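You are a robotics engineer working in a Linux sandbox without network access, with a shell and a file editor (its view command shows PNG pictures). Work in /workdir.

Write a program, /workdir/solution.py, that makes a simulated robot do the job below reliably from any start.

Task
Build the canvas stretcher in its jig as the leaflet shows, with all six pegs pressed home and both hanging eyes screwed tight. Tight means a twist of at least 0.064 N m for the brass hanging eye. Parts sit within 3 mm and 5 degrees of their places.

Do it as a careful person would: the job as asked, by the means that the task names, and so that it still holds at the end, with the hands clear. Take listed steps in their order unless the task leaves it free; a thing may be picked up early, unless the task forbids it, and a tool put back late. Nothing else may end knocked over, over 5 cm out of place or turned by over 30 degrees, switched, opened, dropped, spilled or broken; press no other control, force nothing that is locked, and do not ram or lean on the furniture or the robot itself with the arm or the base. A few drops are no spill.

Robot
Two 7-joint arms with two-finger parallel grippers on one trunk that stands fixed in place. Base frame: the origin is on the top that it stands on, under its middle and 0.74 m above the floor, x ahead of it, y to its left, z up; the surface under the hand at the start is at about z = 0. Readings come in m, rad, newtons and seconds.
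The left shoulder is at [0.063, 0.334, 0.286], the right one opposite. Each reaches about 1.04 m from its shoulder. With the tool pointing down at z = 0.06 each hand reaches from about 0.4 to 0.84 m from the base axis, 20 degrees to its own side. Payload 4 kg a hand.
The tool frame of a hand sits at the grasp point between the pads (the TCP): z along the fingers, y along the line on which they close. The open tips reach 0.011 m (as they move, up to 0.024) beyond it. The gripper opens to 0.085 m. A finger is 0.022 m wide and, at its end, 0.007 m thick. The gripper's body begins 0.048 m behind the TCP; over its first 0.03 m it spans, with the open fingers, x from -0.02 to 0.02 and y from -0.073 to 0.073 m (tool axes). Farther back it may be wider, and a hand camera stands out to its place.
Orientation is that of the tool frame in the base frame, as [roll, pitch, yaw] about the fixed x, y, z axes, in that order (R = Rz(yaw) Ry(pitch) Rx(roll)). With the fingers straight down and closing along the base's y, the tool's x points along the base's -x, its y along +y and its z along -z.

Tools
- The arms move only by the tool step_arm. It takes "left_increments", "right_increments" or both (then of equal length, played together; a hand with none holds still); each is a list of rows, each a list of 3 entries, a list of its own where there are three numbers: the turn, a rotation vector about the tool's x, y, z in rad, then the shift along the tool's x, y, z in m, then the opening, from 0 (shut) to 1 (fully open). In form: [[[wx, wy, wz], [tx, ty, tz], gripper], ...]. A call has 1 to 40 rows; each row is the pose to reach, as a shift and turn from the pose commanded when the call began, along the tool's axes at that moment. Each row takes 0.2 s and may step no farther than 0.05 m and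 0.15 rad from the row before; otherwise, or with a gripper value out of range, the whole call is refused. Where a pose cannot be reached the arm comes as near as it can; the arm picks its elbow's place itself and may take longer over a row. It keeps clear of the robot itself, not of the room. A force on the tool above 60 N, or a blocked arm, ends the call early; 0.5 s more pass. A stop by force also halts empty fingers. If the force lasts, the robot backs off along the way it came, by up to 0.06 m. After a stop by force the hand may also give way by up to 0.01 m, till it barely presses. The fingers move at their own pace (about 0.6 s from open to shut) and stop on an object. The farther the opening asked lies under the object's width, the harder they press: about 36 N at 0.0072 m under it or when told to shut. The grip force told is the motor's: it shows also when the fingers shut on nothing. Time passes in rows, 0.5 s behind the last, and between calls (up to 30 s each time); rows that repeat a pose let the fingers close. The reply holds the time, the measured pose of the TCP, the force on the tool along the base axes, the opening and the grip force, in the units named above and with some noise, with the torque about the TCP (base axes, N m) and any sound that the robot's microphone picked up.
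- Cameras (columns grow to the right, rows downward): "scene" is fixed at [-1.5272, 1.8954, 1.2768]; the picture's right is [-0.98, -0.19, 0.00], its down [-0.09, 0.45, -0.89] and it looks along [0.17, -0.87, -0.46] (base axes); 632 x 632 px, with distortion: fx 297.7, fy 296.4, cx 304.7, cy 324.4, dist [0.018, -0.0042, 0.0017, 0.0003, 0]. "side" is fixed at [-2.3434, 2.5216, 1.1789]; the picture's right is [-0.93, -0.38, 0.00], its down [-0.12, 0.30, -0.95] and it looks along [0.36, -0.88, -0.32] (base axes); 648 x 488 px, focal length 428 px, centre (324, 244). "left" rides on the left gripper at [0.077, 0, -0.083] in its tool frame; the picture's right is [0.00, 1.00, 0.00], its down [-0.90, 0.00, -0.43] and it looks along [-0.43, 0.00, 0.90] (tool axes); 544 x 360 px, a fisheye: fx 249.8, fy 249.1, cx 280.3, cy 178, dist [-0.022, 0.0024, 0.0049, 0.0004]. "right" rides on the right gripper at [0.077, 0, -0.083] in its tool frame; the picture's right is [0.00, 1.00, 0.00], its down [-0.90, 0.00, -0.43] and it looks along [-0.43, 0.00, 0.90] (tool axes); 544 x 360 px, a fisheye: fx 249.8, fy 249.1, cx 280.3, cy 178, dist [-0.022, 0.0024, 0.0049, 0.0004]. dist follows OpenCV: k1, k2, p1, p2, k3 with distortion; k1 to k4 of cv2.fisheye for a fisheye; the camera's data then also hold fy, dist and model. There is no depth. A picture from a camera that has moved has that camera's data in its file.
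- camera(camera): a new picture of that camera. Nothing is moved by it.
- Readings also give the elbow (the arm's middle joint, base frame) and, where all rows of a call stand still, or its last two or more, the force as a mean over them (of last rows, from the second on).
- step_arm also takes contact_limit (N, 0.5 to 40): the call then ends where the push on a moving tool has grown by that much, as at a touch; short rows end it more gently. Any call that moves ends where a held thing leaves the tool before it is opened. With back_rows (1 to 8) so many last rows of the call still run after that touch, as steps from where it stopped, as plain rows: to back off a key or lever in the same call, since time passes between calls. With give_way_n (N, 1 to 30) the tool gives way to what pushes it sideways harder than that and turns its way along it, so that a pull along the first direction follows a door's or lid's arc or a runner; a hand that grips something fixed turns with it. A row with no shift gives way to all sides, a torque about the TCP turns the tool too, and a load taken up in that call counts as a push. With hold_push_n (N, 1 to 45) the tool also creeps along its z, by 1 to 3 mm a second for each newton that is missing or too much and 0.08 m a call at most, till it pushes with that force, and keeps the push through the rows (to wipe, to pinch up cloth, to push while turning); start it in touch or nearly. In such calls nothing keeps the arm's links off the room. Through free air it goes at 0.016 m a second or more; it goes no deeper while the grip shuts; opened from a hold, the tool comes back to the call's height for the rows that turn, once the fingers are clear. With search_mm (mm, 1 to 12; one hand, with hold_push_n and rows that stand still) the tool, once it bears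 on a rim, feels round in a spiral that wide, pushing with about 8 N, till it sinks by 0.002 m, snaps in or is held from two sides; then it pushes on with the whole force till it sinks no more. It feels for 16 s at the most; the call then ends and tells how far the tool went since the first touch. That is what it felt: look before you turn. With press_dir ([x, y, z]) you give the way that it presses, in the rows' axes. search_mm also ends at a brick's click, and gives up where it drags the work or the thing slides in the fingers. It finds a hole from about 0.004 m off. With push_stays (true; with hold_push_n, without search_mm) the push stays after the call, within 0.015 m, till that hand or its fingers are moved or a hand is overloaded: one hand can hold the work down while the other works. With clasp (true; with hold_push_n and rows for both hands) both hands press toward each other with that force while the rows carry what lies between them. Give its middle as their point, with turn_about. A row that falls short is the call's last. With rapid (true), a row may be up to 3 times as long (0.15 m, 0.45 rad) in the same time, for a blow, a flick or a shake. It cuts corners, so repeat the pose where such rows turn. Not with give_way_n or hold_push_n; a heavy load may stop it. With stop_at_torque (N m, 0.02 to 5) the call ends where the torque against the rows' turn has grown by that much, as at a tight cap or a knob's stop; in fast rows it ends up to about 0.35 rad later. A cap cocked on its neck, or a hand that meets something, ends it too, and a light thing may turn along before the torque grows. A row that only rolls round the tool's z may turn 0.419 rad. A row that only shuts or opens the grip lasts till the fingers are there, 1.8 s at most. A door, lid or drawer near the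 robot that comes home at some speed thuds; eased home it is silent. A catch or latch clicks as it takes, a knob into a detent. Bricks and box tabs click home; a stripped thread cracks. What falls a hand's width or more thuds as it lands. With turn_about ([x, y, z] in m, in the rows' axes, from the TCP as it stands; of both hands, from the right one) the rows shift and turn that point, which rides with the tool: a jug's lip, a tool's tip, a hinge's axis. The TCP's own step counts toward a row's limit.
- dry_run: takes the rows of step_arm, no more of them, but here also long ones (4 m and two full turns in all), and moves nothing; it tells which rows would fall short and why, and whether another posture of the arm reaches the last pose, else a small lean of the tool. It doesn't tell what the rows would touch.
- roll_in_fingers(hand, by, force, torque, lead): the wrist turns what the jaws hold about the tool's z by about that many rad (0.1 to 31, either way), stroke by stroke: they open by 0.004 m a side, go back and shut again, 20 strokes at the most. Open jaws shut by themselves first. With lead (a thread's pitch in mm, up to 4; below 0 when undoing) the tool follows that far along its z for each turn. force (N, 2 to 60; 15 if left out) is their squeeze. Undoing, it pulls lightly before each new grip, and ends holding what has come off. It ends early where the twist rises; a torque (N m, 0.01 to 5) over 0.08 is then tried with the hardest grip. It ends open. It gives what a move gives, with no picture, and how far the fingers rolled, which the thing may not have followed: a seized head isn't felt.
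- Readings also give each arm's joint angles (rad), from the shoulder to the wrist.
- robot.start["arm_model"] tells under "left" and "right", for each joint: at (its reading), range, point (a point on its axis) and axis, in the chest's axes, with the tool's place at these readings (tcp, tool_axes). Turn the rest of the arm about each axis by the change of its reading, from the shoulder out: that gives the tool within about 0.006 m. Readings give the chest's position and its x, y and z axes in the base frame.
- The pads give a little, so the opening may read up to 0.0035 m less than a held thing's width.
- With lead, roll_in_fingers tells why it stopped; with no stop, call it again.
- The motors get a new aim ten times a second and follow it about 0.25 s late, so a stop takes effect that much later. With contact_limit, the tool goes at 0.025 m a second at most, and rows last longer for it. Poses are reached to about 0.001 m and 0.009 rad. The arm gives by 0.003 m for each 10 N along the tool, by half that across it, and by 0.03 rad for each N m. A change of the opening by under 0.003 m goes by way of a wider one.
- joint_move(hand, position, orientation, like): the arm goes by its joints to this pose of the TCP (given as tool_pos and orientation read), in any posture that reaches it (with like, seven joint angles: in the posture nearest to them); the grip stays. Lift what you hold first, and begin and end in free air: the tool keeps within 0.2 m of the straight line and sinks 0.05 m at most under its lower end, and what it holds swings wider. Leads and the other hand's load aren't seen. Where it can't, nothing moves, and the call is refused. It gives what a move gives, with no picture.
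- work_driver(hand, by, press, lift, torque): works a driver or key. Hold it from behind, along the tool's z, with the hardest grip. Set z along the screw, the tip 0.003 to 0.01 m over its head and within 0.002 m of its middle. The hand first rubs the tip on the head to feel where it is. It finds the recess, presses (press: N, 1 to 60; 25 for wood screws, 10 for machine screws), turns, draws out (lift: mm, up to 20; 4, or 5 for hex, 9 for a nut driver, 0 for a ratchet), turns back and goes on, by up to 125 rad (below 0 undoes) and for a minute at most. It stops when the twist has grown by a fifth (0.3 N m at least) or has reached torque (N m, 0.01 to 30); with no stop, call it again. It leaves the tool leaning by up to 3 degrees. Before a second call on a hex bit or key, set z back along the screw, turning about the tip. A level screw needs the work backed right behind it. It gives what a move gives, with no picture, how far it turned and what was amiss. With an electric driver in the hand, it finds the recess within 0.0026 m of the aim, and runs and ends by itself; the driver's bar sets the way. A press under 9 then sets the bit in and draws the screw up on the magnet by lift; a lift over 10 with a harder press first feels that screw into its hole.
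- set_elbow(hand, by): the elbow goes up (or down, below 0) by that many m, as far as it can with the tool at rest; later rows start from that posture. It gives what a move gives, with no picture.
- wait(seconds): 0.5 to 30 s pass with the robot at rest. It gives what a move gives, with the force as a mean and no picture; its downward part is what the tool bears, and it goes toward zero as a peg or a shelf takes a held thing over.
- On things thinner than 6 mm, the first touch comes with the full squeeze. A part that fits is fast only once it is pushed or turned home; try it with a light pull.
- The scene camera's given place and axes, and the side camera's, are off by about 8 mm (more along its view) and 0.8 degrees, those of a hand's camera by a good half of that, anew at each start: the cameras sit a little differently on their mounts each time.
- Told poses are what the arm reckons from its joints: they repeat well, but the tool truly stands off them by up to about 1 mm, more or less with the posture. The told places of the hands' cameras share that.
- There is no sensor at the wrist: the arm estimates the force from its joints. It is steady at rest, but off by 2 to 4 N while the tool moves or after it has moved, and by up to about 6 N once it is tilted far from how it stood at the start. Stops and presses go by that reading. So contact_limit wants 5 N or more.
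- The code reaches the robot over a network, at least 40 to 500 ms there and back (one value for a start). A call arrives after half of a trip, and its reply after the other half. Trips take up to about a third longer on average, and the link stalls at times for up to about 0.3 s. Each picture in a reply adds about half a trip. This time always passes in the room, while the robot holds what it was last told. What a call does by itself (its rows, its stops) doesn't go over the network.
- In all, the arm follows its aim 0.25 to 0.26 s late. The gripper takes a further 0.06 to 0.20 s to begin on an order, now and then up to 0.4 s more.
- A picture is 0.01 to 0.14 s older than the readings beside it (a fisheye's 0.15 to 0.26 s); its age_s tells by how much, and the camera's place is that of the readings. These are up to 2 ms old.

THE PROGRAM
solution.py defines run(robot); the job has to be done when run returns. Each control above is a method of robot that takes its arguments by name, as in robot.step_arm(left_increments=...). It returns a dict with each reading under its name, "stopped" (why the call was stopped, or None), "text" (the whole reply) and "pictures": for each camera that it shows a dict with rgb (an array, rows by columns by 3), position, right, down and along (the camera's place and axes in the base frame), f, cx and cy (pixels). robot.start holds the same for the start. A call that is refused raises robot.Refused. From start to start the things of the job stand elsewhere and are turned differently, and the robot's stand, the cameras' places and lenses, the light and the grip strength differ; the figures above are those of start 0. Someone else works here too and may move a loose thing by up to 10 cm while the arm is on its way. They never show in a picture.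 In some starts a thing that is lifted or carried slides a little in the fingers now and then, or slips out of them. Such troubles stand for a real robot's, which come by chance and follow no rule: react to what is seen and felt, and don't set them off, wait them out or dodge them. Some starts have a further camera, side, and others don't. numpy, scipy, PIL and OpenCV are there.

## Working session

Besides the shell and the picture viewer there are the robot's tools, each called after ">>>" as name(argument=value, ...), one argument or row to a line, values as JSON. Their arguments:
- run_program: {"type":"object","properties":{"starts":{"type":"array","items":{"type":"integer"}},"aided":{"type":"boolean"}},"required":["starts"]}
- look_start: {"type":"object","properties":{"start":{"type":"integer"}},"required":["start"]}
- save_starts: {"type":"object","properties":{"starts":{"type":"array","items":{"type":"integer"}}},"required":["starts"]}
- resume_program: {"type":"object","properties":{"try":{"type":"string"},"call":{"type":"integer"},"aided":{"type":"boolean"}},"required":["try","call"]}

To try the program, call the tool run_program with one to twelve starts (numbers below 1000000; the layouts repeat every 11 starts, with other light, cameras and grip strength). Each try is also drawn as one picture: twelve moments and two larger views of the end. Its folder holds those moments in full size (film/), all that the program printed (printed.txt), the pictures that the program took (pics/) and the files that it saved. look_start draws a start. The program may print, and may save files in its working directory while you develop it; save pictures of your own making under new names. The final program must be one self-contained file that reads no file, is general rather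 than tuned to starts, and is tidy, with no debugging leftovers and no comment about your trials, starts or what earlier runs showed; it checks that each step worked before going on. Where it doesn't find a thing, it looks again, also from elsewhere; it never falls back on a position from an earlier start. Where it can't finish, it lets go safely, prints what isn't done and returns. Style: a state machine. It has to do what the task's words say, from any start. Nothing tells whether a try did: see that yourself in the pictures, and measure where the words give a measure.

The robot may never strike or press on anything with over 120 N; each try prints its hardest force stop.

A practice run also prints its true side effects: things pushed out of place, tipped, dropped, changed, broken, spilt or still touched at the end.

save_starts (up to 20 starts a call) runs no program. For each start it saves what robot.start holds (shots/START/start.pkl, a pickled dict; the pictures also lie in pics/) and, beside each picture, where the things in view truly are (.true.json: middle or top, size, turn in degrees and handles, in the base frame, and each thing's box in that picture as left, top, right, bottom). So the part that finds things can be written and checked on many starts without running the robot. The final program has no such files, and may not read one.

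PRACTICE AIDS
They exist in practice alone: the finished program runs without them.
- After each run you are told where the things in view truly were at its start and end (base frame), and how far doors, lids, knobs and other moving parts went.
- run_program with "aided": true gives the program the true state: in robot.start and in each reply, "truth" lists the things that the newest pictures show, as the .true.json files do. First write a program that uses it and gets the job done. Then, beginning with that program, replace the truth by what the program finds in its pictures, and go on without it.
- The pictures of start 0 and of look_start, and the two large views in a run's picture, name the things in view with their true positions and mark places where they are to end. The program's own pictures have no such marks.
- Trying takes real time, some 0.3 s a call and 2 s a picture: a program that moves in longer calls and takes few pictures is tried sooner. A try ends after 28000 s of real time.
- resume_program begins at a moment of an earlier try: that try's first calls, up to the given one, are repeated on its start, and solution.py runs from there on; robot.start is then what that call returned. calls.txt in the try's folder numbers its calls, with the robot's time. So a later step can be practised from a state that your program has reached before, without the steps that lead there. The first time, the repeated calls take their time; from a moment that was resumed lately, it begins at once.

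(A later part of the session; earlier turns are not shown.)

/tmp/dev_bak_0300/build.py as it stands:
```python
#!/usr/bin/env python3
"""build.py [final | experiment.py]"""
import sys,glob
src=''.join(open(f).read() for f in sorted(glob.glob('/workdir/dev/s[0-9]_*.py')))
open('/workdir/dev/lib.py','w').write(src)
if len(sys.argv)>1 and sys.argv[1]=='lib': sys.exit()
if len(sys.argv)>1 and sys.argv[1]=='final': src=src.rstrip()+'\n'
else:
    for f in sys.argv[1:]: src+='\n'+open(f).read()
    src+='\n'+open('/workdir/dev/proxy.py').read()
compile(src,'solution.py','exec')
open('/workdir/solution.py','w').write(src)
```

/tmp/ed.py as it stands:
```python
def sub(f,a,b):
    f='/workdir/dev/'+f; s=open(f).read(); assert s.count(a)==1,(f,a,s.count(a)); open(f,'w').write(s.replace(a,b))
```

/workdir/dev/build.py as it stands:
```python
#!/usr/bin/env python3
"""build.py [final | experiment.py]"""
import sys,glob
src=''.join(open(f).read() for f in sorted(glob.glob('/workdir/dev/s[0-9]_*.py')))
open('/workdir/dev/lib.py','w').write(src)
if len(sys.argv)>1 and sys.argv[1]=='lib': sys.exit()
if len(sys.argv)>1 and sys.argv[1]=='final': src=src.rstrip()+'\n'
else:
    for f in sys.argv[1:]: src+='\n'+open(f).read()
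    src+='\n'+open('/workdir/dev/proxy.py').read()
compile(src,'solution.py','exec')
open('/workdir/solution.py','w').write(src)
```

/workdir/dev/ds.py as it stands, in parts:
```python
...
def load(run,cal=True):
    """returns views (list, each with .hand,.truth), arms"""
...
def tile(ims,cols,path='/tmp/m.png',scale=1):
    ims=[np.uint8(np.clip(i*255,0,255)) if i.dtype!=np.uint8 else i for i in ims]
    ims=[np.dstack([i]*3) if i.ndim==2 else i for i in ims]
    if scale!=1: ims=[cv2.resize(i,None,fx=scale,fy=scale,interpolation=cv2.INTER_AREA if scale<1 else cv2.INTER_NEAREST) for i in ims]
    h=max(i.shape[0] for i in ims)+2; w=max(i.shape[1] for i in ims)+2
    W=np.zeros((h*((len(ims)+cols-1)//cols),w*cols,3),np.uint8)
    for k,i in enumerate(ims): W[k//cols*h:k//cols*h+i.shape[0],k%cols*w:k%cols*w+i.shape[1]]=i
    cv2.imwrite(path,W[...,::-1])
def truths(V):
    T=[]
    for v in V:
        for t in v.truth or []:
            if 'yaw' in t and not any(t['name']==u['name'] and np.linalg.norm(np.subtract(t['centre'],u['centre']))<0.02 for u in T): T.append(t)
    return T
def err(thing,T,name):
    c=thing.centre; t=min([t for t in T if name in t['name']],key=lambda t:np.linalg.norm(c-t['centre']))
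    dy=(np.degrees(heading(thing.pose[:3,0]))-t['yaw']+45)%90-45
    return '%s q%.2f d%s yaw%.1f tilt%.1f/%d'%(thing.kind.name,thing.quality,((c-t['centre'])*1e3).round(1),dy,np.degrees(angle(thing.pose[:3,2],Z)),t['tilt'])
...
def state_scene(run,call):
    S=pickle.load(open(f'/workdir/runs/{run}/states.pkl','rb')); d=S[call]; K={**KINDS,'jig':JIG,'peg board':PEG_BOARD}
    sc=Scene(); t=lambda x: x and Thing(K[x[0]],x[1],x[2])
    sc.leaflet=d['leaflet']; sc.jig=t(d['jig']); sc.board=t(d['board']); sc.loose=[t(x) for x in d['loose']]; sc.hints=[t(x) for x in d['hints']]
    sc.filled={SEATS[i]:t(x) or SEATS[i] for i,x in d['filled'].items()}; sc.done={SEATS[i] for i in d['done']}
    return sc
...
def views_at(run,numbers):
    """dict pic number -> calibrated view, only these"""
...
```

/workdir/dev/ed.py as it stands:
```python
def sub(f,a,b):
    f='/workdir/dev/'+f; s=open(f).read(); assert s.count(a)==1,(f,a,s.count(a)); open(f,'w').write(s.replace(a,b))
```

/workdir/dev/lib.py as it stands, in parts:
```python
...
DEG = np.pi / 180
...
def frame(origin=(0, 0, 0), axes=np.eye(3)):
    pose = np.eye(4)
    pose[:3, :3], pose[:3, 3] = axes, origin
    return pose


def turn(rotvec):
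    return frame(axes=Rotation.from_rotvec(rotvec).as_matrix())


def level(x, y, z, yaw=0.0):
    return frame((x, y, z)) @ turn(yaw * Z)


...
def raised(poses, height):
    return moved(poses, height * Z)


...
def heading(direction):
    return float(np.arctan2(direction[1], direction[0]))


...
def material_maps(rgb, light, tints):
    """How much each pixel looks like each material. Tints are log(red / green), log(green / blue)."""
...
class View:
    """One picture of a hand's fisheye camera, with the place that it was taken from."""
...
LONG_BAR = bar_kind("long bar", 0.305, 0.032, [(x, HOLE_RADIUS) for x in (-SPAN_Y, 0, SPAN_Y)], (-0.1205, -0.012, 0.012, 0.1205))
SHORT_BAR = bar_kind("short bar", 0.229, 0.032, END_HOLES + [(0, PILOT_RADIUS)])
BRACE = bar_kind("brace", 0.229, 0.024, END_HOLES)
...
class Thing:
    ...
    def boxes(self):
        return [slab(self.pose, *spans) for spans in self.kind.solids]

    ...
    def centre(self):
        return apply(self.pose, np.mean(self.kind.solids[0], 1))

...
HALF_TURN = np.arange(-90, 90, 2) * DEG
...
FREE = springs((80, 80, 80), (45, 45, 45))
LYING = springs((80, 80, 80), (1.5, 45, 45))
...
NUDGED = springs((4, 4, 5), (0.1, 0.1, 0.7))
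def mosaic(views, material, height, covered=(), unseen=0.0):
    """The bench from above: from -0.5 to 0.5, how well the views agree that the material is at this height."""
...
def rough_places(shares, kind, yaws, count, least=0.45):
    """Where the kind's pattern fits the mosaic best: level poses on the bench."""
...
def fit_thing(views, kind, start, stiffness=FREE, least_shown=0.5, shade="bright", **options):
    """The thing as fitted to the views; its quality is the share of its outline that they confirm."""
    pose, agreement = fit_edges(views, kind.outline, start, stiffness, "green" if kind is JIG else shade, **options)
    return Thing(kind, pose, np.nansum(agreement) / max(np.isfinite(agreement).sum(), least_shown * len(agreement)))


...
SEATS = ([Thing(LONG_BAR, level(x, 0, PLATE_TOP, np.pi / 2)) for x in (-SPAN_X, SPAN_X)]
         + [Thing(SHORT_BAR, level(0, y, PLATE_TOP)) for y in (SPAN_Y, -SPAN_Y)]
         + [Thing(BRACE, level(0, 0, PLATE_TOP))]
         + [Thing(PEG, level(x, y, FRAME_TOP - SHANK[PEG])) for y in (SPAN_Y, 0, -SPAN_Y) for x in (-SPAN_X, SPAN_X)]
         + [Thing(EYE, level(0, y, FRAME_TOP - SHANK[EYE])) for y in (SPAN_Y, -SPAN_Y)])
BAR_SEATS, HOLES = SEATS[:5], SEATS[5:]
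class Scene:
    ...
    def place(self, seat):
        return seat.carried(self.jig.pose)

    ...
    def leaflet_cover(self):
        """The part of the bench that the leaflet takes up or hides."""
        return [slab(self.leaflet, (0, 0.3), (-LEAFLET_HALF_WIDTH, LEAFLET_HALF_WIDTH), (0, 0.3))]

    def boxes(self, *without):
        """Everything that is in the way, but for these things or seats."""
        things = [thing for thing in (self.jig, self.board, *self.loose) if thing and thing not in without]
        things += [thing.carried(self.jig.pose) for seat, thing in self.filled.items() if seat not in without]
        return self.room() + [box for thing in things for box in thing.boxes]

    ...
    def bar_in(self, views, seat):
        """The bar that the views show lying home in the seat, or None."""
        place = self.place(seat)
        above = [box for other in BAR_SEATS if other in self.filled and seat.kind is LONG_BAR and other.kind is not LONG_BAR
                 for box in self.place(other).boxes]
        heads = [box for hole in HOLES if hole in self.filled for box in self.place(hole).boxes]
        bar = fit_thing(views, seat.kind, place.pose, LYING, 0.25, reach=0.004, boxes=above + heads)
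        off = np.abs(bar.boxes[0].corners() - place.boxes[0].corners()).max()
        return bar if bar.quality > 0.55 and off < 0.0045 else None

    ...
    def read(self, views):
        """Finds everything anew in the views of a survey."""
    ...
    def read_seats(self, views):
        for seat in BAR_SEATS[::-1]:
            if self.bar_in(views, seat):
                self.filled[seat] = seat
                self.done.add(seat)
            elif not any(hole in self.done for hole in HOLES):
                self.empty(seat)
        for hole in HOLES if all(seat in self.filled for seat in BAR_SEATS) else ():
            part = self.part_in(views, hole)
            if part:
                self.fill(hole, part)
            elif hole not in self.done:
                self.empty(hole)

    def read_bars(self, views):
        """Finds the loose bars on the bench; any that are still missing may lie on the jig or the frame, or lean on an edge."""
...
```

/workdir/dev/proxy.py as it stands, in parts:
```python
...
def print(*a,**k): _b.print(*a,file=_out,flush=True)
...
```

```bash
cd /workdir; for s in 43 41 30 35; do echo "--- $s"; grep "DROP\|TILTED\|TROUBLE\|== drag" runs/023_start$s/out.txt | cut -c1-110 | uniq -c | head -42; done | awk '!/35/||1' | head -110; dev/tds 023_start43 023_start41 023_start30
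```

```text
--- 43
      1     DROP long bar from [295.  92. 112.]
      1 !! TROUBLE test drop
      1     DROP short bar from [ 313. -202.   99.]
      1 !! TROUBLE test drop
      1 !! TROUBLE stopped (right hand): the held thing left the tool; the commanded pose is now the measured one
      1     TILTED short stretcher bar [0.333, -0.267, 0.038] 57.0 17
      1 !! TROUBLE something is in the way at the short bar
      1     TILTED short stretcher bar [0.333, -0.267, 0.038] 57.0 17
      1 !! TROUBLE stopped (right hand): the held thing left the tool; the commanded pose is now the measured one
      1 == drag t 844.8 call 395 left seat None
      1     DROP brace from [361.  44. 110.]
      1 !! TROUBLE test drop
      1     TILTED narrow cross brace [0.359, 0.045, 0.039] -1.0 10
      1 !! TROUBLE no brace is to be seen
      1     TILTED narrow cross brace [0.359, 0.045, 0.039] -1.0 10
      1 !! TROUBLE no brace is to be seen
      1     TILTED narrow cross brace [0.359, 0.045, 0.039] -1.0 10
      1 !! TROUBLE no brace is to be seen
      1     TILTED narrow cross brace [0.359, 0.045, 0.039] -1.0 10
      1 !! TROUBLE no brace is to be seen
      1     TILTED narrow cross brace [0.359, 0.045, 0.039] -1.0 10
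      1 !! TROUBLE no brace is to be seen
      1     TILTED narrow cross brace [0.359, 0.045, 0.039] -1.0 10
      1 !! TROUBLE something is in the way at the short bar
      1     TILTED narrow cross brace [0.358, 0.044, 0.039] -1.0 10
      1 !! TROUBLE no short bar is to be seen
      1     TILTED narrow cross brace [0.358, 0.044, 0.039] -1.0 10
      1 !! TROUBLE something is in the way at the short bar
      1     TILTED narrow cross brace [0.358, 0.044, 0.039] -1.0 10
      1 == drag t 2069.6 call 934 right seat None
      1     TILTED narrow cross brace [0.353, 0.022, 0.039] -16.0 9
      1     DROP short bar from [374.  65. 106.]
      1 !! TROUBLE test drop
      1     TILTED narrow cross brace [0.353, 0.022, 0.039] -15.0 9
      1     TILTED short stretcher bar [0.385, 0.181, 0.013] -179.0 16
      1 !! TROUBLE no brace is to be seen
      1     TILTED narrow cross brace [0.356, 0.029, 0.039] 0.0 9
      1 !! TROUBLE no brace is to be seen
      1     TILTED narrow cross brace [0.356, 0.029, 0.039] 0.0 9
      1 !! TROUBLE no brace is to be seen
      1     TILTED narrow cross brace [0.356, 0.029, 0.039] 0.0 9
--- 41
      1     DROP long bar from [305. 218.  83.]
      1 !! TROUBLE test drop
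      1     DROP long bar from [313. 127. 103.]
      1 !! TROUBLE test drop
      1     DROP long bar from [288.   3. 118.]
      1 !! TROUBLE test drop
      1     DROP long bar from [281.  41. 111.]
      1 !! TROUBLE test drop
      1     DROP long bar from [296.  -8.  97.]
      1 !! TROUBLE test drop
      1 !! TROUBLE the long bar has slipped in the fingers
      1 !! TROUBLE something is in the way at the short bar
      1     DROP short bar from [ 291. -138.  107.]
      1 !! TROUBLE test drop
      1 !! TROUBLE no short bar is to be seen
--- 30
      1     DROP long bar from [296. 166.  93.]
      1 !! TROUBLE test drop
      1     DROP long bar from [299. 150. 102.]
      1 !! TROUBLE test drop
      1     DROP long bar from [330. -45. 125.]
      1 !! TROUBLE test drop
      1     DROP short bar from [ 303. -119.  113.]
      1 !! TROUBLE test drop
--- 35
      1     DROP long bar from [383. -23. 121.]
      1 !! TROUBLE test drop
      1     TILTED long stretcher bar [0.358, -0.019, 0.033] 81.0 90
      1 !! TROUBLE no long bar is to be seen
      1     TILTED long stretcher bar [0.358, -0.019, 0.033] 81.0 90
      1 !! TROUBLE no long bar is to be seen
      1     TILTED long stretcher bar [0.358, -0.019, 0.033] 81.0 90
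      1 !! TROUBLE no long bar is to be seen
      1     TILTED long stretcher bar [0.358, -0.019, 0.033] 81.0 90
      1 !! TROUBLE no long bar is to be seen
      1     TILTED long stretcher bar [0.358, -0.019, 0.033] 81.0 90
      1 !! TROUBLE no long bar is to be seen
      1     TILTED long stretcher bar [0.358, -0.019, 0.033] 81.0 90
      1 !! TROUBLE no long bar is to be seen
      1     TILTED long stretcher bar [0.358, -0.019, 0.033] 81.0 90
      1 !! TROUBLE no long bar is to be seen
      1     TILTED long stretcher bar [0.358, -0.019, 0.033] 81.0 90
      1 !! TROUBLE no long bar is to be seen
      1     TILTED long stretcher bar [0.358, -0.019, 0.033] 81.0 90
      1 !! TROUBLE no long bar is to be seen
      1     TILTED long stretcher bar [0.358, -0.019, 0.033] 81.0 90
      1 !! TROUBLE no long bar is to be seen
      1     TILTED long stretcher bar [0.358, -0.019, 0.033] 81.0 90
      1 !! TROUBLE no long bar is to be seen
      1     TILTED long stretcher bar [0.358, -0.019, 0.033] 81.0 90
      1 !! TROUBLE no long bar is to be seen
      1     TILTED long stretcher bar [0.358, -0.019, 0.033] 81.0 90
      1 !! TROUBLE no long bar is to be seen
      1     TILTED long stretcher bar [0.358, -0.019, 0.033] 81.0 90
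      1 !! TROUBLE no long bar is to be seen
      1     TILTED long stretcher bar [0.358, -0.019, 0.033] 81.0 90
      1 !! TROUBLE no long bar is to be seen
      1     TILTED long stretcher bar [0.358, -0.019, 0.033] 81.0 90
      1 !! TROUBLE no long bar is to be seen
      1     TILTED long stretcher bar [0.358, -0.019, 0.033] 81.0 90
      1 !! TROUBLE no long bar is to be seen
      1     TILTED long stretcher bar [0.358, -0.019, 0.033] 81.0 90
      1 !! TROUBLE no long bar is to be seen
      1     TILTED long stretcher bar [0.358, -0.019, 0.033] 81.0 90
      1 !! TROUBLE no long bar is to be seen
      1     TILTED long stretcher bar [0.358, -0.019, 0.033] 81.0 90
      1 !! TROUBLE no long bar is to be seen
023_start43  SV B0: !! SV B0:1, B1:5,0, B2: !! SV B2: !! SV !! SV B2:-0, B3: !! SV SV B3:1, B4: !! SV !! SV !! SV !! SV !! SV B0:7,7,2, !! SV B3:0, !! SV !! SV !! SV SV B2: !! SV B2:10,10,9,1, !! SV !! SV !! SV B4:0,
023_start41  SV B0: !! SV B0: !! SV B0: !! SV B0: !! SV B0:0, B1: !! SV B1:7,7,7,7,7,8,8,8,8,4,3,3,-2, !! SV B1:6,6,1, !! SV B2: !! SV B2:1, !! SV B3:1, B4:-1,
023_start30  SV B0: !! SV B0:6,6,1, B1: !! SV B1: !! SV B1:6,6,1, B2: !! SV B2:1, B3:1, B4:0,
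```

```bash
cd /workdir; awk '/^== survey/{c=$6} /^    seen .*(bar|brace)|^    filled|TROUBLE|^== (drag|pick)/{print c": "$0}' runs/023_start43/out.txt | sed -n '14,200p' | cut -c1-135 | grep -v "^0:" | sed -n '8,75p'
```

```text
171:     seen short bar q0.96 [ 312.6 -203.5   34.1] yaw-3.4 tilt1.0 | err [-0.4 -0.5  0.1] true yaw -3 tilt 1
171:     filled [0, 1] done [0, 1]
171: == pick t 450.4 call 215 right seat 2
171: !! TROUBLE stopped (right hand): the held thing left the tool; the commanded pose is now the measured one
227:     seen brace q0.99 [470.6 244.1  14.9] yaw-1.6 tilt0.2 | err [-0.4 -0.9 -0.1] true yaw -2 tilt 0
227:     seen short bar q0.84 [ 312.5 -203.7   34.5] yaw-3.5 tilt1.0 | err [-0.5 -0.7  0.5] true yaw -4 tilt 2
227:     filled [0, 1] done [0, 1]
227: == pick t 579.9 call 270 right seat 2
227: !! TROUBLE something is in the way at the short bar
277:     seen brace q0.96 [470.6 244.2  14.8] yaw-1.7 tilt0.1 | err [-0.4 -0.8 -0.2] true yaw -2 tilt 0
277:     seen short bar q0.87 [ 312.8 -203.6   34.3] yaw-3.7 tilt1.5 | err [-0.2 -0.6  0.3] true yaw -4 tilt 4
277:     seen short bar q0.67 [ 333.2 -267.6   36.8] yaw57.2 tilt14.7 | err [ 0.2 -0.6 -1.2] true yaw 57 tilt 17
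277:     filled [0, 1] done [0, 1]
277: == pick t 700.8 call 320 right seat 2
277: == pick t 737.3 call 341 right seat 3
277: !! TROUBLE stopped (right hand): the held thing left the tool; the commanded pose is now the measured one
353:     seen brace q0.98 [470.8 244.1  14.8] yaw-1.7 tilt0.2 | err [-0.2 -0.9 -0.2] true yaw -2 tilt 0
353:     seen short bar q0.97 [ 320.5 -204.5   34.2] yaw-4.2 tilt0.9 | err [ 0.5 -0.5  0.2] true yaw -4 tilt 1
353:     filled [0, 1, 2] done [0, 2, 1]
353: == drag t 844.8 call 395 left seat None
401:     seen brace q0.99 [470.8 244.1  14.6] yaw-1.7 tilt0.2 | err [-0.2 -0.9 -0.4] true yaw -2 tilt 0
401:     seen short bar q0.97 [ 332.6 -221.7   32.3] yaw-4.8 tilt3.1 | err [-0.4 -0.7  0.3] true yaw -5 tilt 3
401:     filled [0, 1, 2] done [0, 2, 1]
401: == pick t 994.2 call 444 right seat 3
401: == pick t 1039.2 call 469 left seat 4
401: !! TROUBLE test drop
485:     filled [0, 1, 2, 3] done [3, 0, 2, 1]
485: !! TROUBLE no brace is to be seen
528:     filled [0, 1, 2, 3] done [3, 0, 2, 1]
528: !! TROUBLE no brace is to be seen
569:     filled [0, 1, 2, 3] done [3, 0, 2, 1]
569: !! TROUBLE no brace is to be seen
610:     filled [0, 1, 2, 3] done [3, 0, 2, 1]
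610: !! TROUBLE no brace is to be seen
651:     seen long bar q0.68 [204.8 -60.   26.6] yaw-90.8 tilt3.2 | err [-0.2 -0.   0.6] true yaw -90 tilt 0
651:     filled [1, 2, 3] done [3, 2, 1]
651: == pick t 1508.2 call 691 right seat 0
651: !! TROUBLE no brace is to be seen
726:     seen short bar q0.98 [ 353.8 -196.1   32.5] yaw-2.2 tilt4.6 | err [-0.2 -0.1  0.5] true yaw -2 tilt 5
726:     seen short bar q0.74 [393.5  77.4  36.1] yaw-0.7 tilt1.0 | err [0.5 0.4 1.1] true yaw 179 tilt 0
726:     filled [1, 0] done [0, 1]
726: == pick t 1696.9 call 769 right seat 3
726: == pick t 1740.5 call 793 left seat 2
726: !! TROUBLE something is in the way at the short bar
800:     filled [1, 0, 3] done [3, 0, 1]
800: !! TROUBLE no short bar is to be seen
843:     seen short bar q0.89 [393.4  76.8  35.2] yaw-1.2 tilt0.3 | err [ 0.4 -0.2  0.2] true yaw 179 tilt 0
843:     filled [1, 0, 3] done [3, 0, 1]
843: == pick t 1952.3 call 885 left seat 2
843: !! TROUBLE something is in the way at the short bar
892:     seen short bar q0.88 [393.5  76.8  35.4] yaw-1.1 tilt0.4 | err [ 0.5 -0.2  0.4] true yaw 179 tilt 0
892:     filled [1, 0, 3] done [3, 0, 1]
892: == drag t 2069.6 call 934 right seat None
940:     seen short bar q0.93 [391.9  85.   35. ] yaw-0.4 tilt0.2 | err [-0.1 -0.   0. ] true yaw 180 tilt 0
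940:     seen brace q0.90 [353.2  21.2  38.5] yaw-16.4 tilt8.9 | err [ 0.2 -0.8 -0.5] true yaw -16 tilt 9
940:     filled [1, 0, 3] done [3, 0, 1]
940: == pick t 2186.0 call 982 left seat 2
940: !! TROUBLE test drop
997:     seen short bar q0.98 [385.  180.6  12.7] yaw0.9 tilt15.1 | err [ 0.  -0.4 -0.3] true yaw -179 tilt 16
997:     filled [1, 0, 3] done [3, 0, 1]
997: == pick t 2322.3 call 1039 left seat 2
997: !! TROUBLE no brace is to be seen
1081:     filled [1, 0, 3, 2] done [3, 0, 2, 1]
1081: !! TROUBLE no brace is to be seen
1123:     filled [1, 0, 3, 2] done [3, 0, 2, 1]
1123: !! TROUBLE no brace is to be seen
1165:     seen brace q0.91 [355.9  28.5  38.9] yaw-0.0 tilt9.4 | err [-0.1 -0.5 -0.1] true yaw 0 tilt 9
1165:     filled [1, 0, 3, 2] done [3, 0, 2, 1]
```

```bash
cd /workdir; cat >> dev/ds.py <<'E'
def surveys(run):
    """(start call, end call) of each survey"""
    import re
    marks=[(m[1],int(m[2])) for m in re.finditer(r'^== (\w+) t \S+ call (\d+)',open(f'/workdir/runs/{run}/out.txt').read(),re.M)]
    return [(c,marks[i+1][1]) for i,(n,c) in enumerate(marks[:-1]) if n=='survey']
def cache_surveys(run,which):
    """saves the raw views of these surveys to /tmp/sv/"""
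    os.makedirs('/tmp/sv',exist_ok=True)
    L=pickle.load(open(f'/workdir/runs/{run}/log.pkl','rb')); calls=[i for i,(n,k,r) in enumerate(L) if n=='camera']; del L
    S=pickle.load(open(f'/workdir/runs/{run}/states.pkl','rb'))
    for lo,hi in surveys(run):
        if lo not in which: continue
        V=list(views_at(run,[j for j,c in enumerate(calls) if lo<c<=hi]).values()); out=[]
        for v in V:
            d={k:x for k,x in v.__dict__.items() if k not in('maps','light','arm','free')}; d['cast']=v.arm.cast; d['free']=np.uint8(v.free); out.append(d)
        pickle.dump((out,max(k for k in S if k<=lo) if lo else None,min(k for k in S if k>=hi-1)),open(f'/tmp/sv/{run}_{lo}.pkl','wb'))
def survey_of(name):
    """views, scene before, scene after"""
    out,a,b=pickle.load(open(f'/tmp/sv/{name}.pkl','rb')); V=[]; run=name.rsplit('_',1)[0]
    for d in out:
        v=View.__new__(View); v.__dict__.update(d); v.free=np.float32(v.free)
        logs=np.log(cv2.GaussianBlur(v.rgb.astype(np.float32),(0,0),0.6)+8); v.light=logs[...,:2].mean(2)
        v.maps=material_maps(v.rgb,v.light,-np.diff(logs)-d['cast']); V.append(v)
    return V,a is not None and state_scene(run,a),state_scene(run,b)
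E
cat > /tmp/s4.py <<'E'
from ds import *
for r in ('023_start41','023_start43','023_start30'): print(surveys(r))
cache_surveys('023_start43',(227,277,485,569,651,726,800,997,1081))
cache_surveys('023_start41',[c for c,_ in surveys('023_start41')][-4:])
cache_surveys('022_start43',[c for c,_ in surveys('022_start43')][1:2]+[c for c,_ in surveys('022_start43')][8:9])
E
dev/py /tmp/s4.py; ls /tmp/sv; ls -la runs/023_start35/log.pkl;  awk '/^== survey/{c=$6} /^    seen .*(bar|brace)|^    filled|TROUBLE|^== (drag|pick)/{print c": "$0}' runs/023_start41/out.txt | cut -c1-135 | tail -22
```

```text
[(0, 42), (58, 99), (115, 156), (172, 213), (229, 270), (307, 348), (445, 487), (530, 571), (587, 628), (651, 692)]
[(0, 42), (58, 99), (171, 214), (227, 269), (277, 319), (353, 395), (401, 443), (485, 527), (528, 568), (569, 609), (610, 650), (651, 691), (726, 768), (800, 842), (843, 885), (892, 934), (940, 981), (997, 1038), (1081, 1122), (1123, 1164), (1165, 1205)]
[(0, 42), (58, 99), (152, 193), (209, 250), (298, 340)]
022_start43_632.pkl
022_start43_78.pkl
023_start41_445.pkl
023_start41_530.pkl
023_start41_587.pkl
023_start41_651.pkl
023_start43_1081.pkl
023_start43_227.pkl
023_start43_277.pkl
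023_start43_485.pkl
023_start43_569.pkl
023_start43_651.pkl
023_start43_726.pkl
023_start43_800.pkl
023_start43_997.pkl
-rw-r--r-- 1 agent agent 471594732 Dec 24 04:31 runs/023_start35/log.pkl
445:     seen long bar q0.98 [355.8 -60.5  26.3] yaw-89.8 tilt0.1 | err [-0.2  0.5  0.3] true yaw 90 tilt 0
445:     seen short bar q0.97 [ 303.3 -287.4   14.4] yaw-0.1 tilt0.5 | err [ 0.3  0.6 -0.6] true yaw 0 tilt 0
445:     filled [0] done [0]
445: == pick t 1025.7 call 488 right seat 1
445: == pick t 1076.8 call 521 right seat 2
445: !! TROUBLE something is in the way at the short bar
530:     seen short bar q1.00 [ 275.  -298.4   14.4] yaw-0.6 tilt0.1 | err [ 1.   0.6 -0.6] true yaw -1 tilt 0
530:     seen short bar q0.99 [ 303.6 -349.8   14.4] yaw0.0 tilt0.3 | err [ 0.6  0.2 -0.6] true yaw 0 tilt 0
530:     seen brace q0.98 [305.2 169.6  14.9] yaw-2.9 tilt0.2 | err [-0.8  0.6 -0.1] true yaw -3 tilt 0
530:     filled [0, 1] done [0, 1]
530: == pick t 1207.2 call 572 right seat 2
530: !! TROUBLE test drop
587:     seen short bar q1.00 [ 303.3 -350.4   14.4] yaw-0.4 tilt0.2 | err [ 0.3  0.6 -0.6] true yaw 0 tilt 0
587:     seen brace q1.00 [305.3 169.5  14.9] yaw-3.0 tilt0.0 | err [-0.7  0.5 -0.1] true yaw -3 tilt 0
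587:     filled [0, 1] done [0, 1]
587: == pick t 1340.1 call 629 right seat 2
587: !! TROUBLE no short bar is to be seen
651:     seen brace q1.00 [305.7 169.4  14.8] yaw-2.9 tilt0.4 | err [-0.3  0.4 -0.2] true yaw -3 tilt 0
651:     seen short bar q0.92 [ 294.  -137.7   40.4] yaw-0.2 tilt2.7 | err [-0.   0.3  0.4] true yaw 0 tilt 3
651:     filled [0, 1, 2] done [0, 2, 1]
651: == pick t 1468.8 call 693 right seat 3
651: == pick t 1511.4 call 715 left seat 4
```

```bash
cd /workdir; rm runs/023_start35/log.pkl.bak 2>/dev/null; cat > /tmp/s5.py <<'E'
from ds import *
import lib
NM={'long stretcher bar':LONG_BAR,'short stretcher bar':SHORT_BAR,'narrow cross brace':BRACE}
for f in sorted(glob.glob('/tmp/sv/*.pkl')):
    name=os.path.basename(f)[:-4]
    if len(sys.argv)>1 and not any(a in name for a in sys.argv[1:]): continue
    V,sc,after=survey_of(name); T=[t for t in truths(V) if t['name'] in NM]
    sc.jig,sc.board,sc.loose=after.jig,after.board,[]
    t0=time.time(); sc.read_seats(V); sc.read_bars(V); s=f'{name} {time.time()-t0:.0f}s filled {sorted(SEATS.index(s) for s in sc.filled)}'
    found=sc.loose+[sc.place(s) for s in sc.filled]
    for t in T:
        m=[b for b in found if getattr(b.kind,'upright',b.kind) in (None,NM[t['name']]) or b.kind is NM[t['name']]]
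        m=[b for b in m if np.linalg.norm(b.centre-t['centre'])<0.006]
        if not m: s+=f"\n    MISSED {t['name']} {t['centre']} {t['yaw']} {t['tilt']}"
        elif t['tilt']>2 or m[0].quality<0.85: s+='\n    '+err(m[0],[t],'')
    for b in sc.loose:
        if not any(np.linalg.norm(b.centre-t['centre'])<0.006 for t in T): s+=f'\n    FALSE {b.kind.name} q{b.quality:.2f} {b.centre.round(3)}'
    print(s,flush=True)
E
dev/py - <<'E'
from ed import sub
sub('s6_scene.py','''        bar = fit_thing(views, seat.kind, place.pose, LYING, 0.25, reach=0.004, boxes=above + heads)''',
'''        bar = fit_thing(views, seat.kind, place.pose, NUDGED if seat in self.done else LYING, 0.25, reach=0.004, boxes=above + heads)''')
sub('s6_scene.py','''            elif not any(hole in self.done for hole in HOLES):
''','''            elif not any(upper in self.done for upper in (SEATS[2:] if seat.kind is LONG_BAR else HOLES)):
''')
E
dev/py /tmp/s5.py
```

```text
022_start43_632 3s filled [0, 1, 2]
022_start43_78 6s filled [0]
    long bar q0.87 d[ 0.  -0.6  0.4] yaw-0.4 tilt20.7/21
023_start41_445 4s filled [0]
023_start41_530 3s filled [0, 1]
023_start41_587 6s filled [0, 1]
    MISSED short stretcher bar [0.294, -0.138, 0.04] 0.0 3
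023_start41_651 5s filled [0, 1, 2]
    short bar q0.92 d[-0.   0.3  0.4] yaw-0.2 tilt2.7/3
023_start43_1081 6s filled [0, 1, 2, 3]
    MISSED narrow cross brace [0.356, 0.029, 0.039] 0.0 9
023_start43_227 6s filled [0, 1]
    MISSED short stretcher bar [0.333, -0.267, 0.038] 57.0 17
    short bar q0.84 d[-0.5 -0.7  0.5] yaw0.5 tilt1.0/2
023_start43_277 6s filled [0, 1]
    short bar q0.67 d[ 0.2 -0.6 -1.2] yaw0.2 tilt14.7/17
    short bar q0.87 d[-0.2 -0.6  0.3] yaw0.3 tilt1.5/4
023_start43_485 5s filled [0, 1, 2, 3]
    MISSED narrow cross brace [0.359, 0.045, 0.039] -1.0 10
023_start43_569 5s filled [0, 1, 2, 3]
    MISSED narrow cross brace [0.359, 0.045, 0.039] -1.0 10
023_start43_651 5s filled [0, 1, 2, 3]
    MISSED narrow cross brace [0.359, 0.045, 0.039] -1.0 10
023_start43_726 9s filled [0, 1]
    MISSED narrow cross brace [0.359, 0.045, 0.039] -1.0 10
    short bar q0.74 d[0.5 0.4 1.1] yaw0.3 tilt1.0/0
    short bar q0.98 d[-0.2 -0.1  0.5] yaw-0.2 tilt4.6/5
023_start43_800 11s filled [0, 1, 3]
    MISSED narrow cross brace [0.358, 0.044, 0.039] -1.0 10
    MISSED short stretcher bar [0.393, 0.077, 0.035] 179.0 0
023_start43_997 9s filled [0, 1, 3]
    MISSED narrow cross brace [0.353, 0.022, 0.039] -15.0 9
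    short bar q0.98 d[ 0.  -0.4 -0.3] yaw-0.1 tilt15.1/16
```

```bash
cd /workdir; cat > /tmp/s6.py <<'E'
from ds import *
import lib
NM={'long stretcher bar':LONG_BAR,'short stretcher bar':SHORT_BAR,'narrow cross brace':BRACE}
ims=[]
for name,c in (('023_start41_587',(294,-138,40)),('023_start43_1081',(356,29,39)),('023_start43_227',(333,-267,38)),('023_start43_485',(359,45,39)),('023_start43_800',(393,77,35)),('023_start43_997',(353,22,39))):
    V,sc,after=survey_of(name); c=np.array(c)/1e3; t=min([t for t in truths(V) if t['name'] in NM],key=lambda t:np.linalg.norm(c-t['centre'])); K=NM[t['name']]
    sc.jig,sc.board,sc.loose=after.jig,after.board,[]; sc.read_seats(V)
    seated=[sc.place(seat) for seat in BAR_SEATS if seat in sc.filled]
    cov=sc.leaflet_cover()+[thing.boxes[0] for thing in (sc.board,*seated)]
    s=name
    for h in (0.016,0.033,0.044):
        m=mosaic(V,'wood',h,cov); P=rough_places(m,K,HALF_TURN,30,0.2)
        d=[np.linalg.norm((p[:3,3]-c)[:2]) for p in P]; i=int(np.argmin(d)); s+=f' | h{h} rank {i}/{len(P)} off {((P[i][:3,3]-c)[:2]*1e3).round()} yaw {np.degrees(heading(P[i][:3,0])):.0f}'
        if h==0.044: ims.append((m[40:230,100:300]+0.5))
    print(s)
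    for p in (1,-1):
        st=level(*c,t['yaw']*DEG)@turn(p*t['tilt']*DEG*Y)@frame(-0.009*Z); f=fit_thing(V,K,st,LYING,0.8); f2=fit_thing(V,K,st,LYING,0.8,boxes=[b.boxes[0] for b in seated]); f3=fit_thing(V,K,st,LYING,0.8,'warm'); print('   from truth',err(f,[t],''),'q boxes %.2f warm %.2f'%(f2.quality,f3.quality))
tile(ims,3,scale=2)
E
dev/py /tmp/s6.py
```

```text
023_start41_587 | h0.016 rank 4/19 off [-24.   9.] yaw -2 | h0.033 rank 7/30 off [18.  6.] yaw 0 | h0.044 rank 10/30 off [0. 6.] yaw 0
   from truth short bar q0.90 d[-0.2  0.9  0.3] yaw-0.5 tilt2.7/3 q boxes 0.90 warm 0.40
   from truth short bar q0.90 d[-0.2  0.9  0.3] yaw-0.5 tilt2.7/3 q boxes 0.90 warm 0.40
023_start43_1081 | h0.016 rank 2/20 off [-2.  1.] yaw 2 | h0.033 rank 2/30 off [-2.  1.] yaw 2 | h0.044 rank 8/30 off [ 1. -2.] yaw -2
   from truth brace q0.30 d[ 1.4 -0.3 -1.1] yaw-0.2 tilt7.2/9 q boxes 0.30 warm 0.21
   from truth brace q0.91 d[ 0.1 -0.2  0.1] yaw-0.0 tilt9.4/9 q boxes 0.91 warm 0.74
023_start43_227 | h0.016 rank 1/21 off [-3.  0.] yaw 60 | h0.033 rank 1/30 off [-0. -3.] yaw 60 | h0.044 rank 9/30 off [-0. -6.] yaw 60
   from truth short bar q0.27 d[-2.5 -4.4  0.5] yaw0.3 tilt15.1/17 q boxes 0.27 warm 0.23
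   from truth short bar q0.97 d[ 0.5 -0.7  0.1] yaw0.5 tilt15.4/17 q boxes 0.97 warm 0.79
023_start43_485 | h0.016 rank 2/20 off [-20.   0.] yaw -2 | h0.033 rank 2/23 off [ 1. -3.] yaw -2 | h0.044 rank 9/30 off [ 1. -6.] yaw 0
   from truth brace q0.33 d[-3.5 -1.3 -3.4] yaw-0.4 tilt4.1/10 q boxes 0.33 warm 0.27
   from truth brace q0.89 d[-0.2 -0.6  0.2] yaw0.6 tilt9.8/10 q boxes 0.90 warm 0.63
023_start43_800 | h0.016 rank 2/26 off [-3. -5.] yaw -6 | h0.033 rank 4/30 off [-3. 10.] yaw 4 | h0.044 rank 4/30 off [0. 7.] yaw -2
   from truth short bar q0.90 d[ 0.3 -0.2  0.3] yaw-0.1 tilt0.3/0 q boxes 0.90 warm 0.62
   from truth short bar q0.90 d[ 0.3 -0.2  0.3] yaw-0.1 tilt0.3/0 q boxes 0.90 warm 0.62
023_start43_997 | h0.016 rank 6/22 off [-5. -1.] yaw -18 | h0.033 rank 5/30 off [ 1. -1.] yaw -16 | h0.044 rank 8/30 off [ 4. -1.] yaw -14
   from truth brace q0.30 d[-0.5 -0.4  0.3] yaw-2.7 tilt4.0/9 q boxes 0.30 warm 0.23
   from truth brace q0.92 d[ 0.1 -0.6 -0.4] yaw-0.5 tilt8.9/9 q boxes 0.92 warm 0.77
```

View /tmp/m.png

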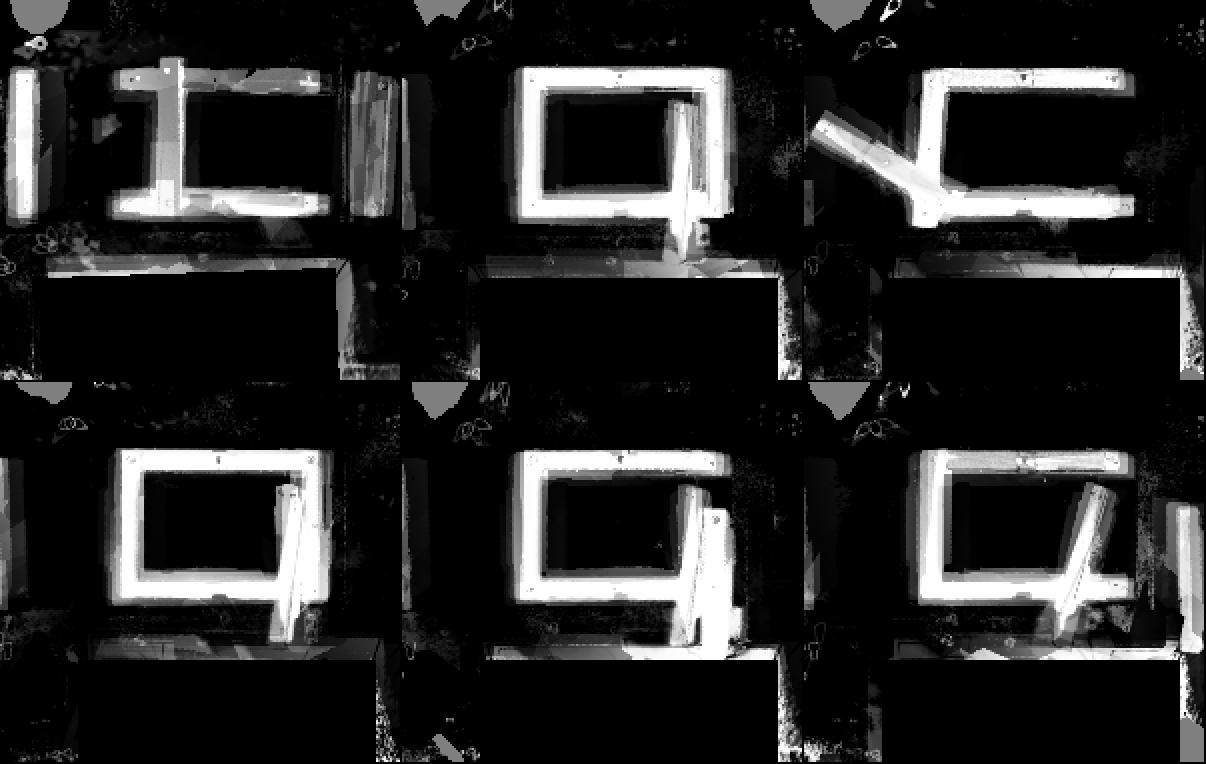

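```bash
cd /workdir; cat > /tmp/s7.py <<'E'
from ds import *
import lib
NM={'long stretcher bar':LONG_BAR,'short stretcher bar':SHORT_BAR,'narrow cross brace':BRACE}
for name,c in (('023_start41_587',(294,-138,40)),('023_start43_1081',(356,29,39)),('023_start43_227',(333,-267,38)),('023_start43_277',(333,-267,38)),('023_start43_485',(359,45,39)),('023_start43_569',(359,45,39)),('023_start43_726',(359,45,39)),('023_start43_800',(393,77,35)),('023_start43_800',(359,45,39)),('023_start43_997',(353,22,39)),('022_start43_78',(355,169,20))):
    V,sc,after=survey_of(name); c=np.array(c)/1e3; t=min([t for t in truths(V) if t['name'] in NM],key=lambda t:np.linalg.norm(c-t['centre'])); K=NM[t['name']]
    sc.jig,sc.board,sc.loose=after.jig,after.board,[]; sc.read_seats(V)
    seated=[sc.place(seat) for seat in BAR_SEATS if seat in sc.filled]
    cov=sc.leaflet_cover()+[thing.boxes[0] for thing in (sc.board,*seated)]
    P=rough_places(mosaic(V,'wood',0.033,cov),K,HALF_TURN,12,0.3); d=[np.linalg.norm((p[:3,3]-c)[:2]) for p in P]; i=int(np.argmin(d)); s=f'{name} rank {i} '
    for reach in (0.006,0.011,0.016):
        s+=f'\n   r{reach}:'; t0=time.time()
        for h in (0.022,0.04):
            for p in (-12,0,12):
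                st=raised(P[i],h)@turn(p*DEG*Y)@frame(-0.009*Z); f=fit_thing(V,K,st,LYING,0.8,reach=reach)
                if reach>0.006: f=fit_thing(V,K,f.pose,FREE,0.8)
                s+=' %.2f%s'%(f.quality,'*' if np.linalg.norm(f.centre-t['centre'])<0.003 else ' ')
        s+=' %.1fs'%(time.time()-t0)
    print(s,flush=True)
E
dev/py /tmp/s7.py
```

```text
023_start41_587 rank 7 
   r0.006: 0.26  0.29  0.26  0.21  0.47  0.30  0.3s
   r0.011: 0.24  0.34  0.26  0.22  0.46  0.73* 0.5s
   r0.016: 0.24  0.34  0.27  0.18  0.46  0.90* 0.5s
023_start43_1081 rank 2 
   r0.006: 0.32  0.48  0.27  0.91* 0.90* 0.29* 0.2s
   r0.011: 0.91* 0.56  0.44  0.91* 0.91* 0.32  0.4s
   r0.016: 0.91* 0.91* 0.48  0.91* 0.91* 0.53  0.5s
023_start43_227 rank 1 
   r0.006: 0.93* 0.33  0.19  0.97* 0.64* 0.33  0.2s
   r0.011: 0.97* 0.45  0.34  0.97* 0.97* 0.37  0.4s
   r0.016: 0.97* 0.97* 0.36  0.97* 0.97* 0.39  0.5s
023_start43_277 rank 0 
   r0.006: 0.76* 0.34  0.21  0.94* 0.80* 0.34  0.2s
   r0.011: 0.93* 0.93* 0.30  0.93* 0.93* 0.38  0.4s
   r0.016: 0.93* 0.93* 0.47  0.93* 0.93* 0.87* 0.4s
023_start43_485 rank 2 
   r0.006: 0.62  0.47  0.26  0.89* 0.69  0.28  0.2s
   r0.011: 0.89* 0.50  0.31  0.89* 0.89* 0.35  0.4s
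   r0.016: 0.89* 0.73* 0.47  0.89* 0.89* 0.70  0.3s
023_start43_569 rank 4 
   r0.006: 0.30  0.46  0.33  0.90* 0.43* 0.34* 0.2s
   r0.011: 0.90* 0.53  0.36  0.90* 0.90* 0.34* 0.4s
   r0.016: 0.90* 0.54  0.36  0.90* 0.90* 0.41  0.4s
023_start43_726 rank 6 
   r0.006: 0.30  0.46  0.27  0.92* 0.49  0.17  0.2s
   r0.011: 0.56  0.47  0.38  0.92* 0.64* 0.30  0.4s
   r0.016: 0.59  0.46  0.38  0.92* 0.92* 0.36  0.4s
023_start43_800 rank 4 
   r0.006: 0.23  0.43  0.42  0.42  0.72* 0.32  0.2s
   r0.011: 0.26  0.52  0.44  0.86* 0.90* 0.41* 0.5s
   r0.016: 0.39  0.90* 0.42  0.91* 0.90* 0.90* 0.5s
023_start43_800 rank 8 
   r0.006: 0.32  0.47  0.23  0.62  0.49  0.19  0.2s
   r0.011: 0.58  0.58  0.28  0.93* 0.93* 0.21  0.5s
   r0.016: 0.93* 0.74* 0.35  0.93* 0.93* 0.50  0.5s
023_start43_997 rank 5 
   r0.006: 0.35  0.46  0.27  0.92* 0.55* 0.23  0.2s
   r0.011: 0.91* 0.45  0.31  0.91* 0.91* 0.29* 0.5s
   r0.016: 0.91* 0.61  0.44  0.91* 0.91* 0.38  0.5s
022_start43_78 rank 0 
   r0.006: 0.33* 0.64* 0.27* 0.27  0.19  0.23  0.3s
   r0.011: 0.71* 0.87* 0.87* 0.38  0.88* 0.24  0.5s
   r0.016: 0.87* 0.87* 0.87* 0.42  0.87* 0.50* 0.5s
```

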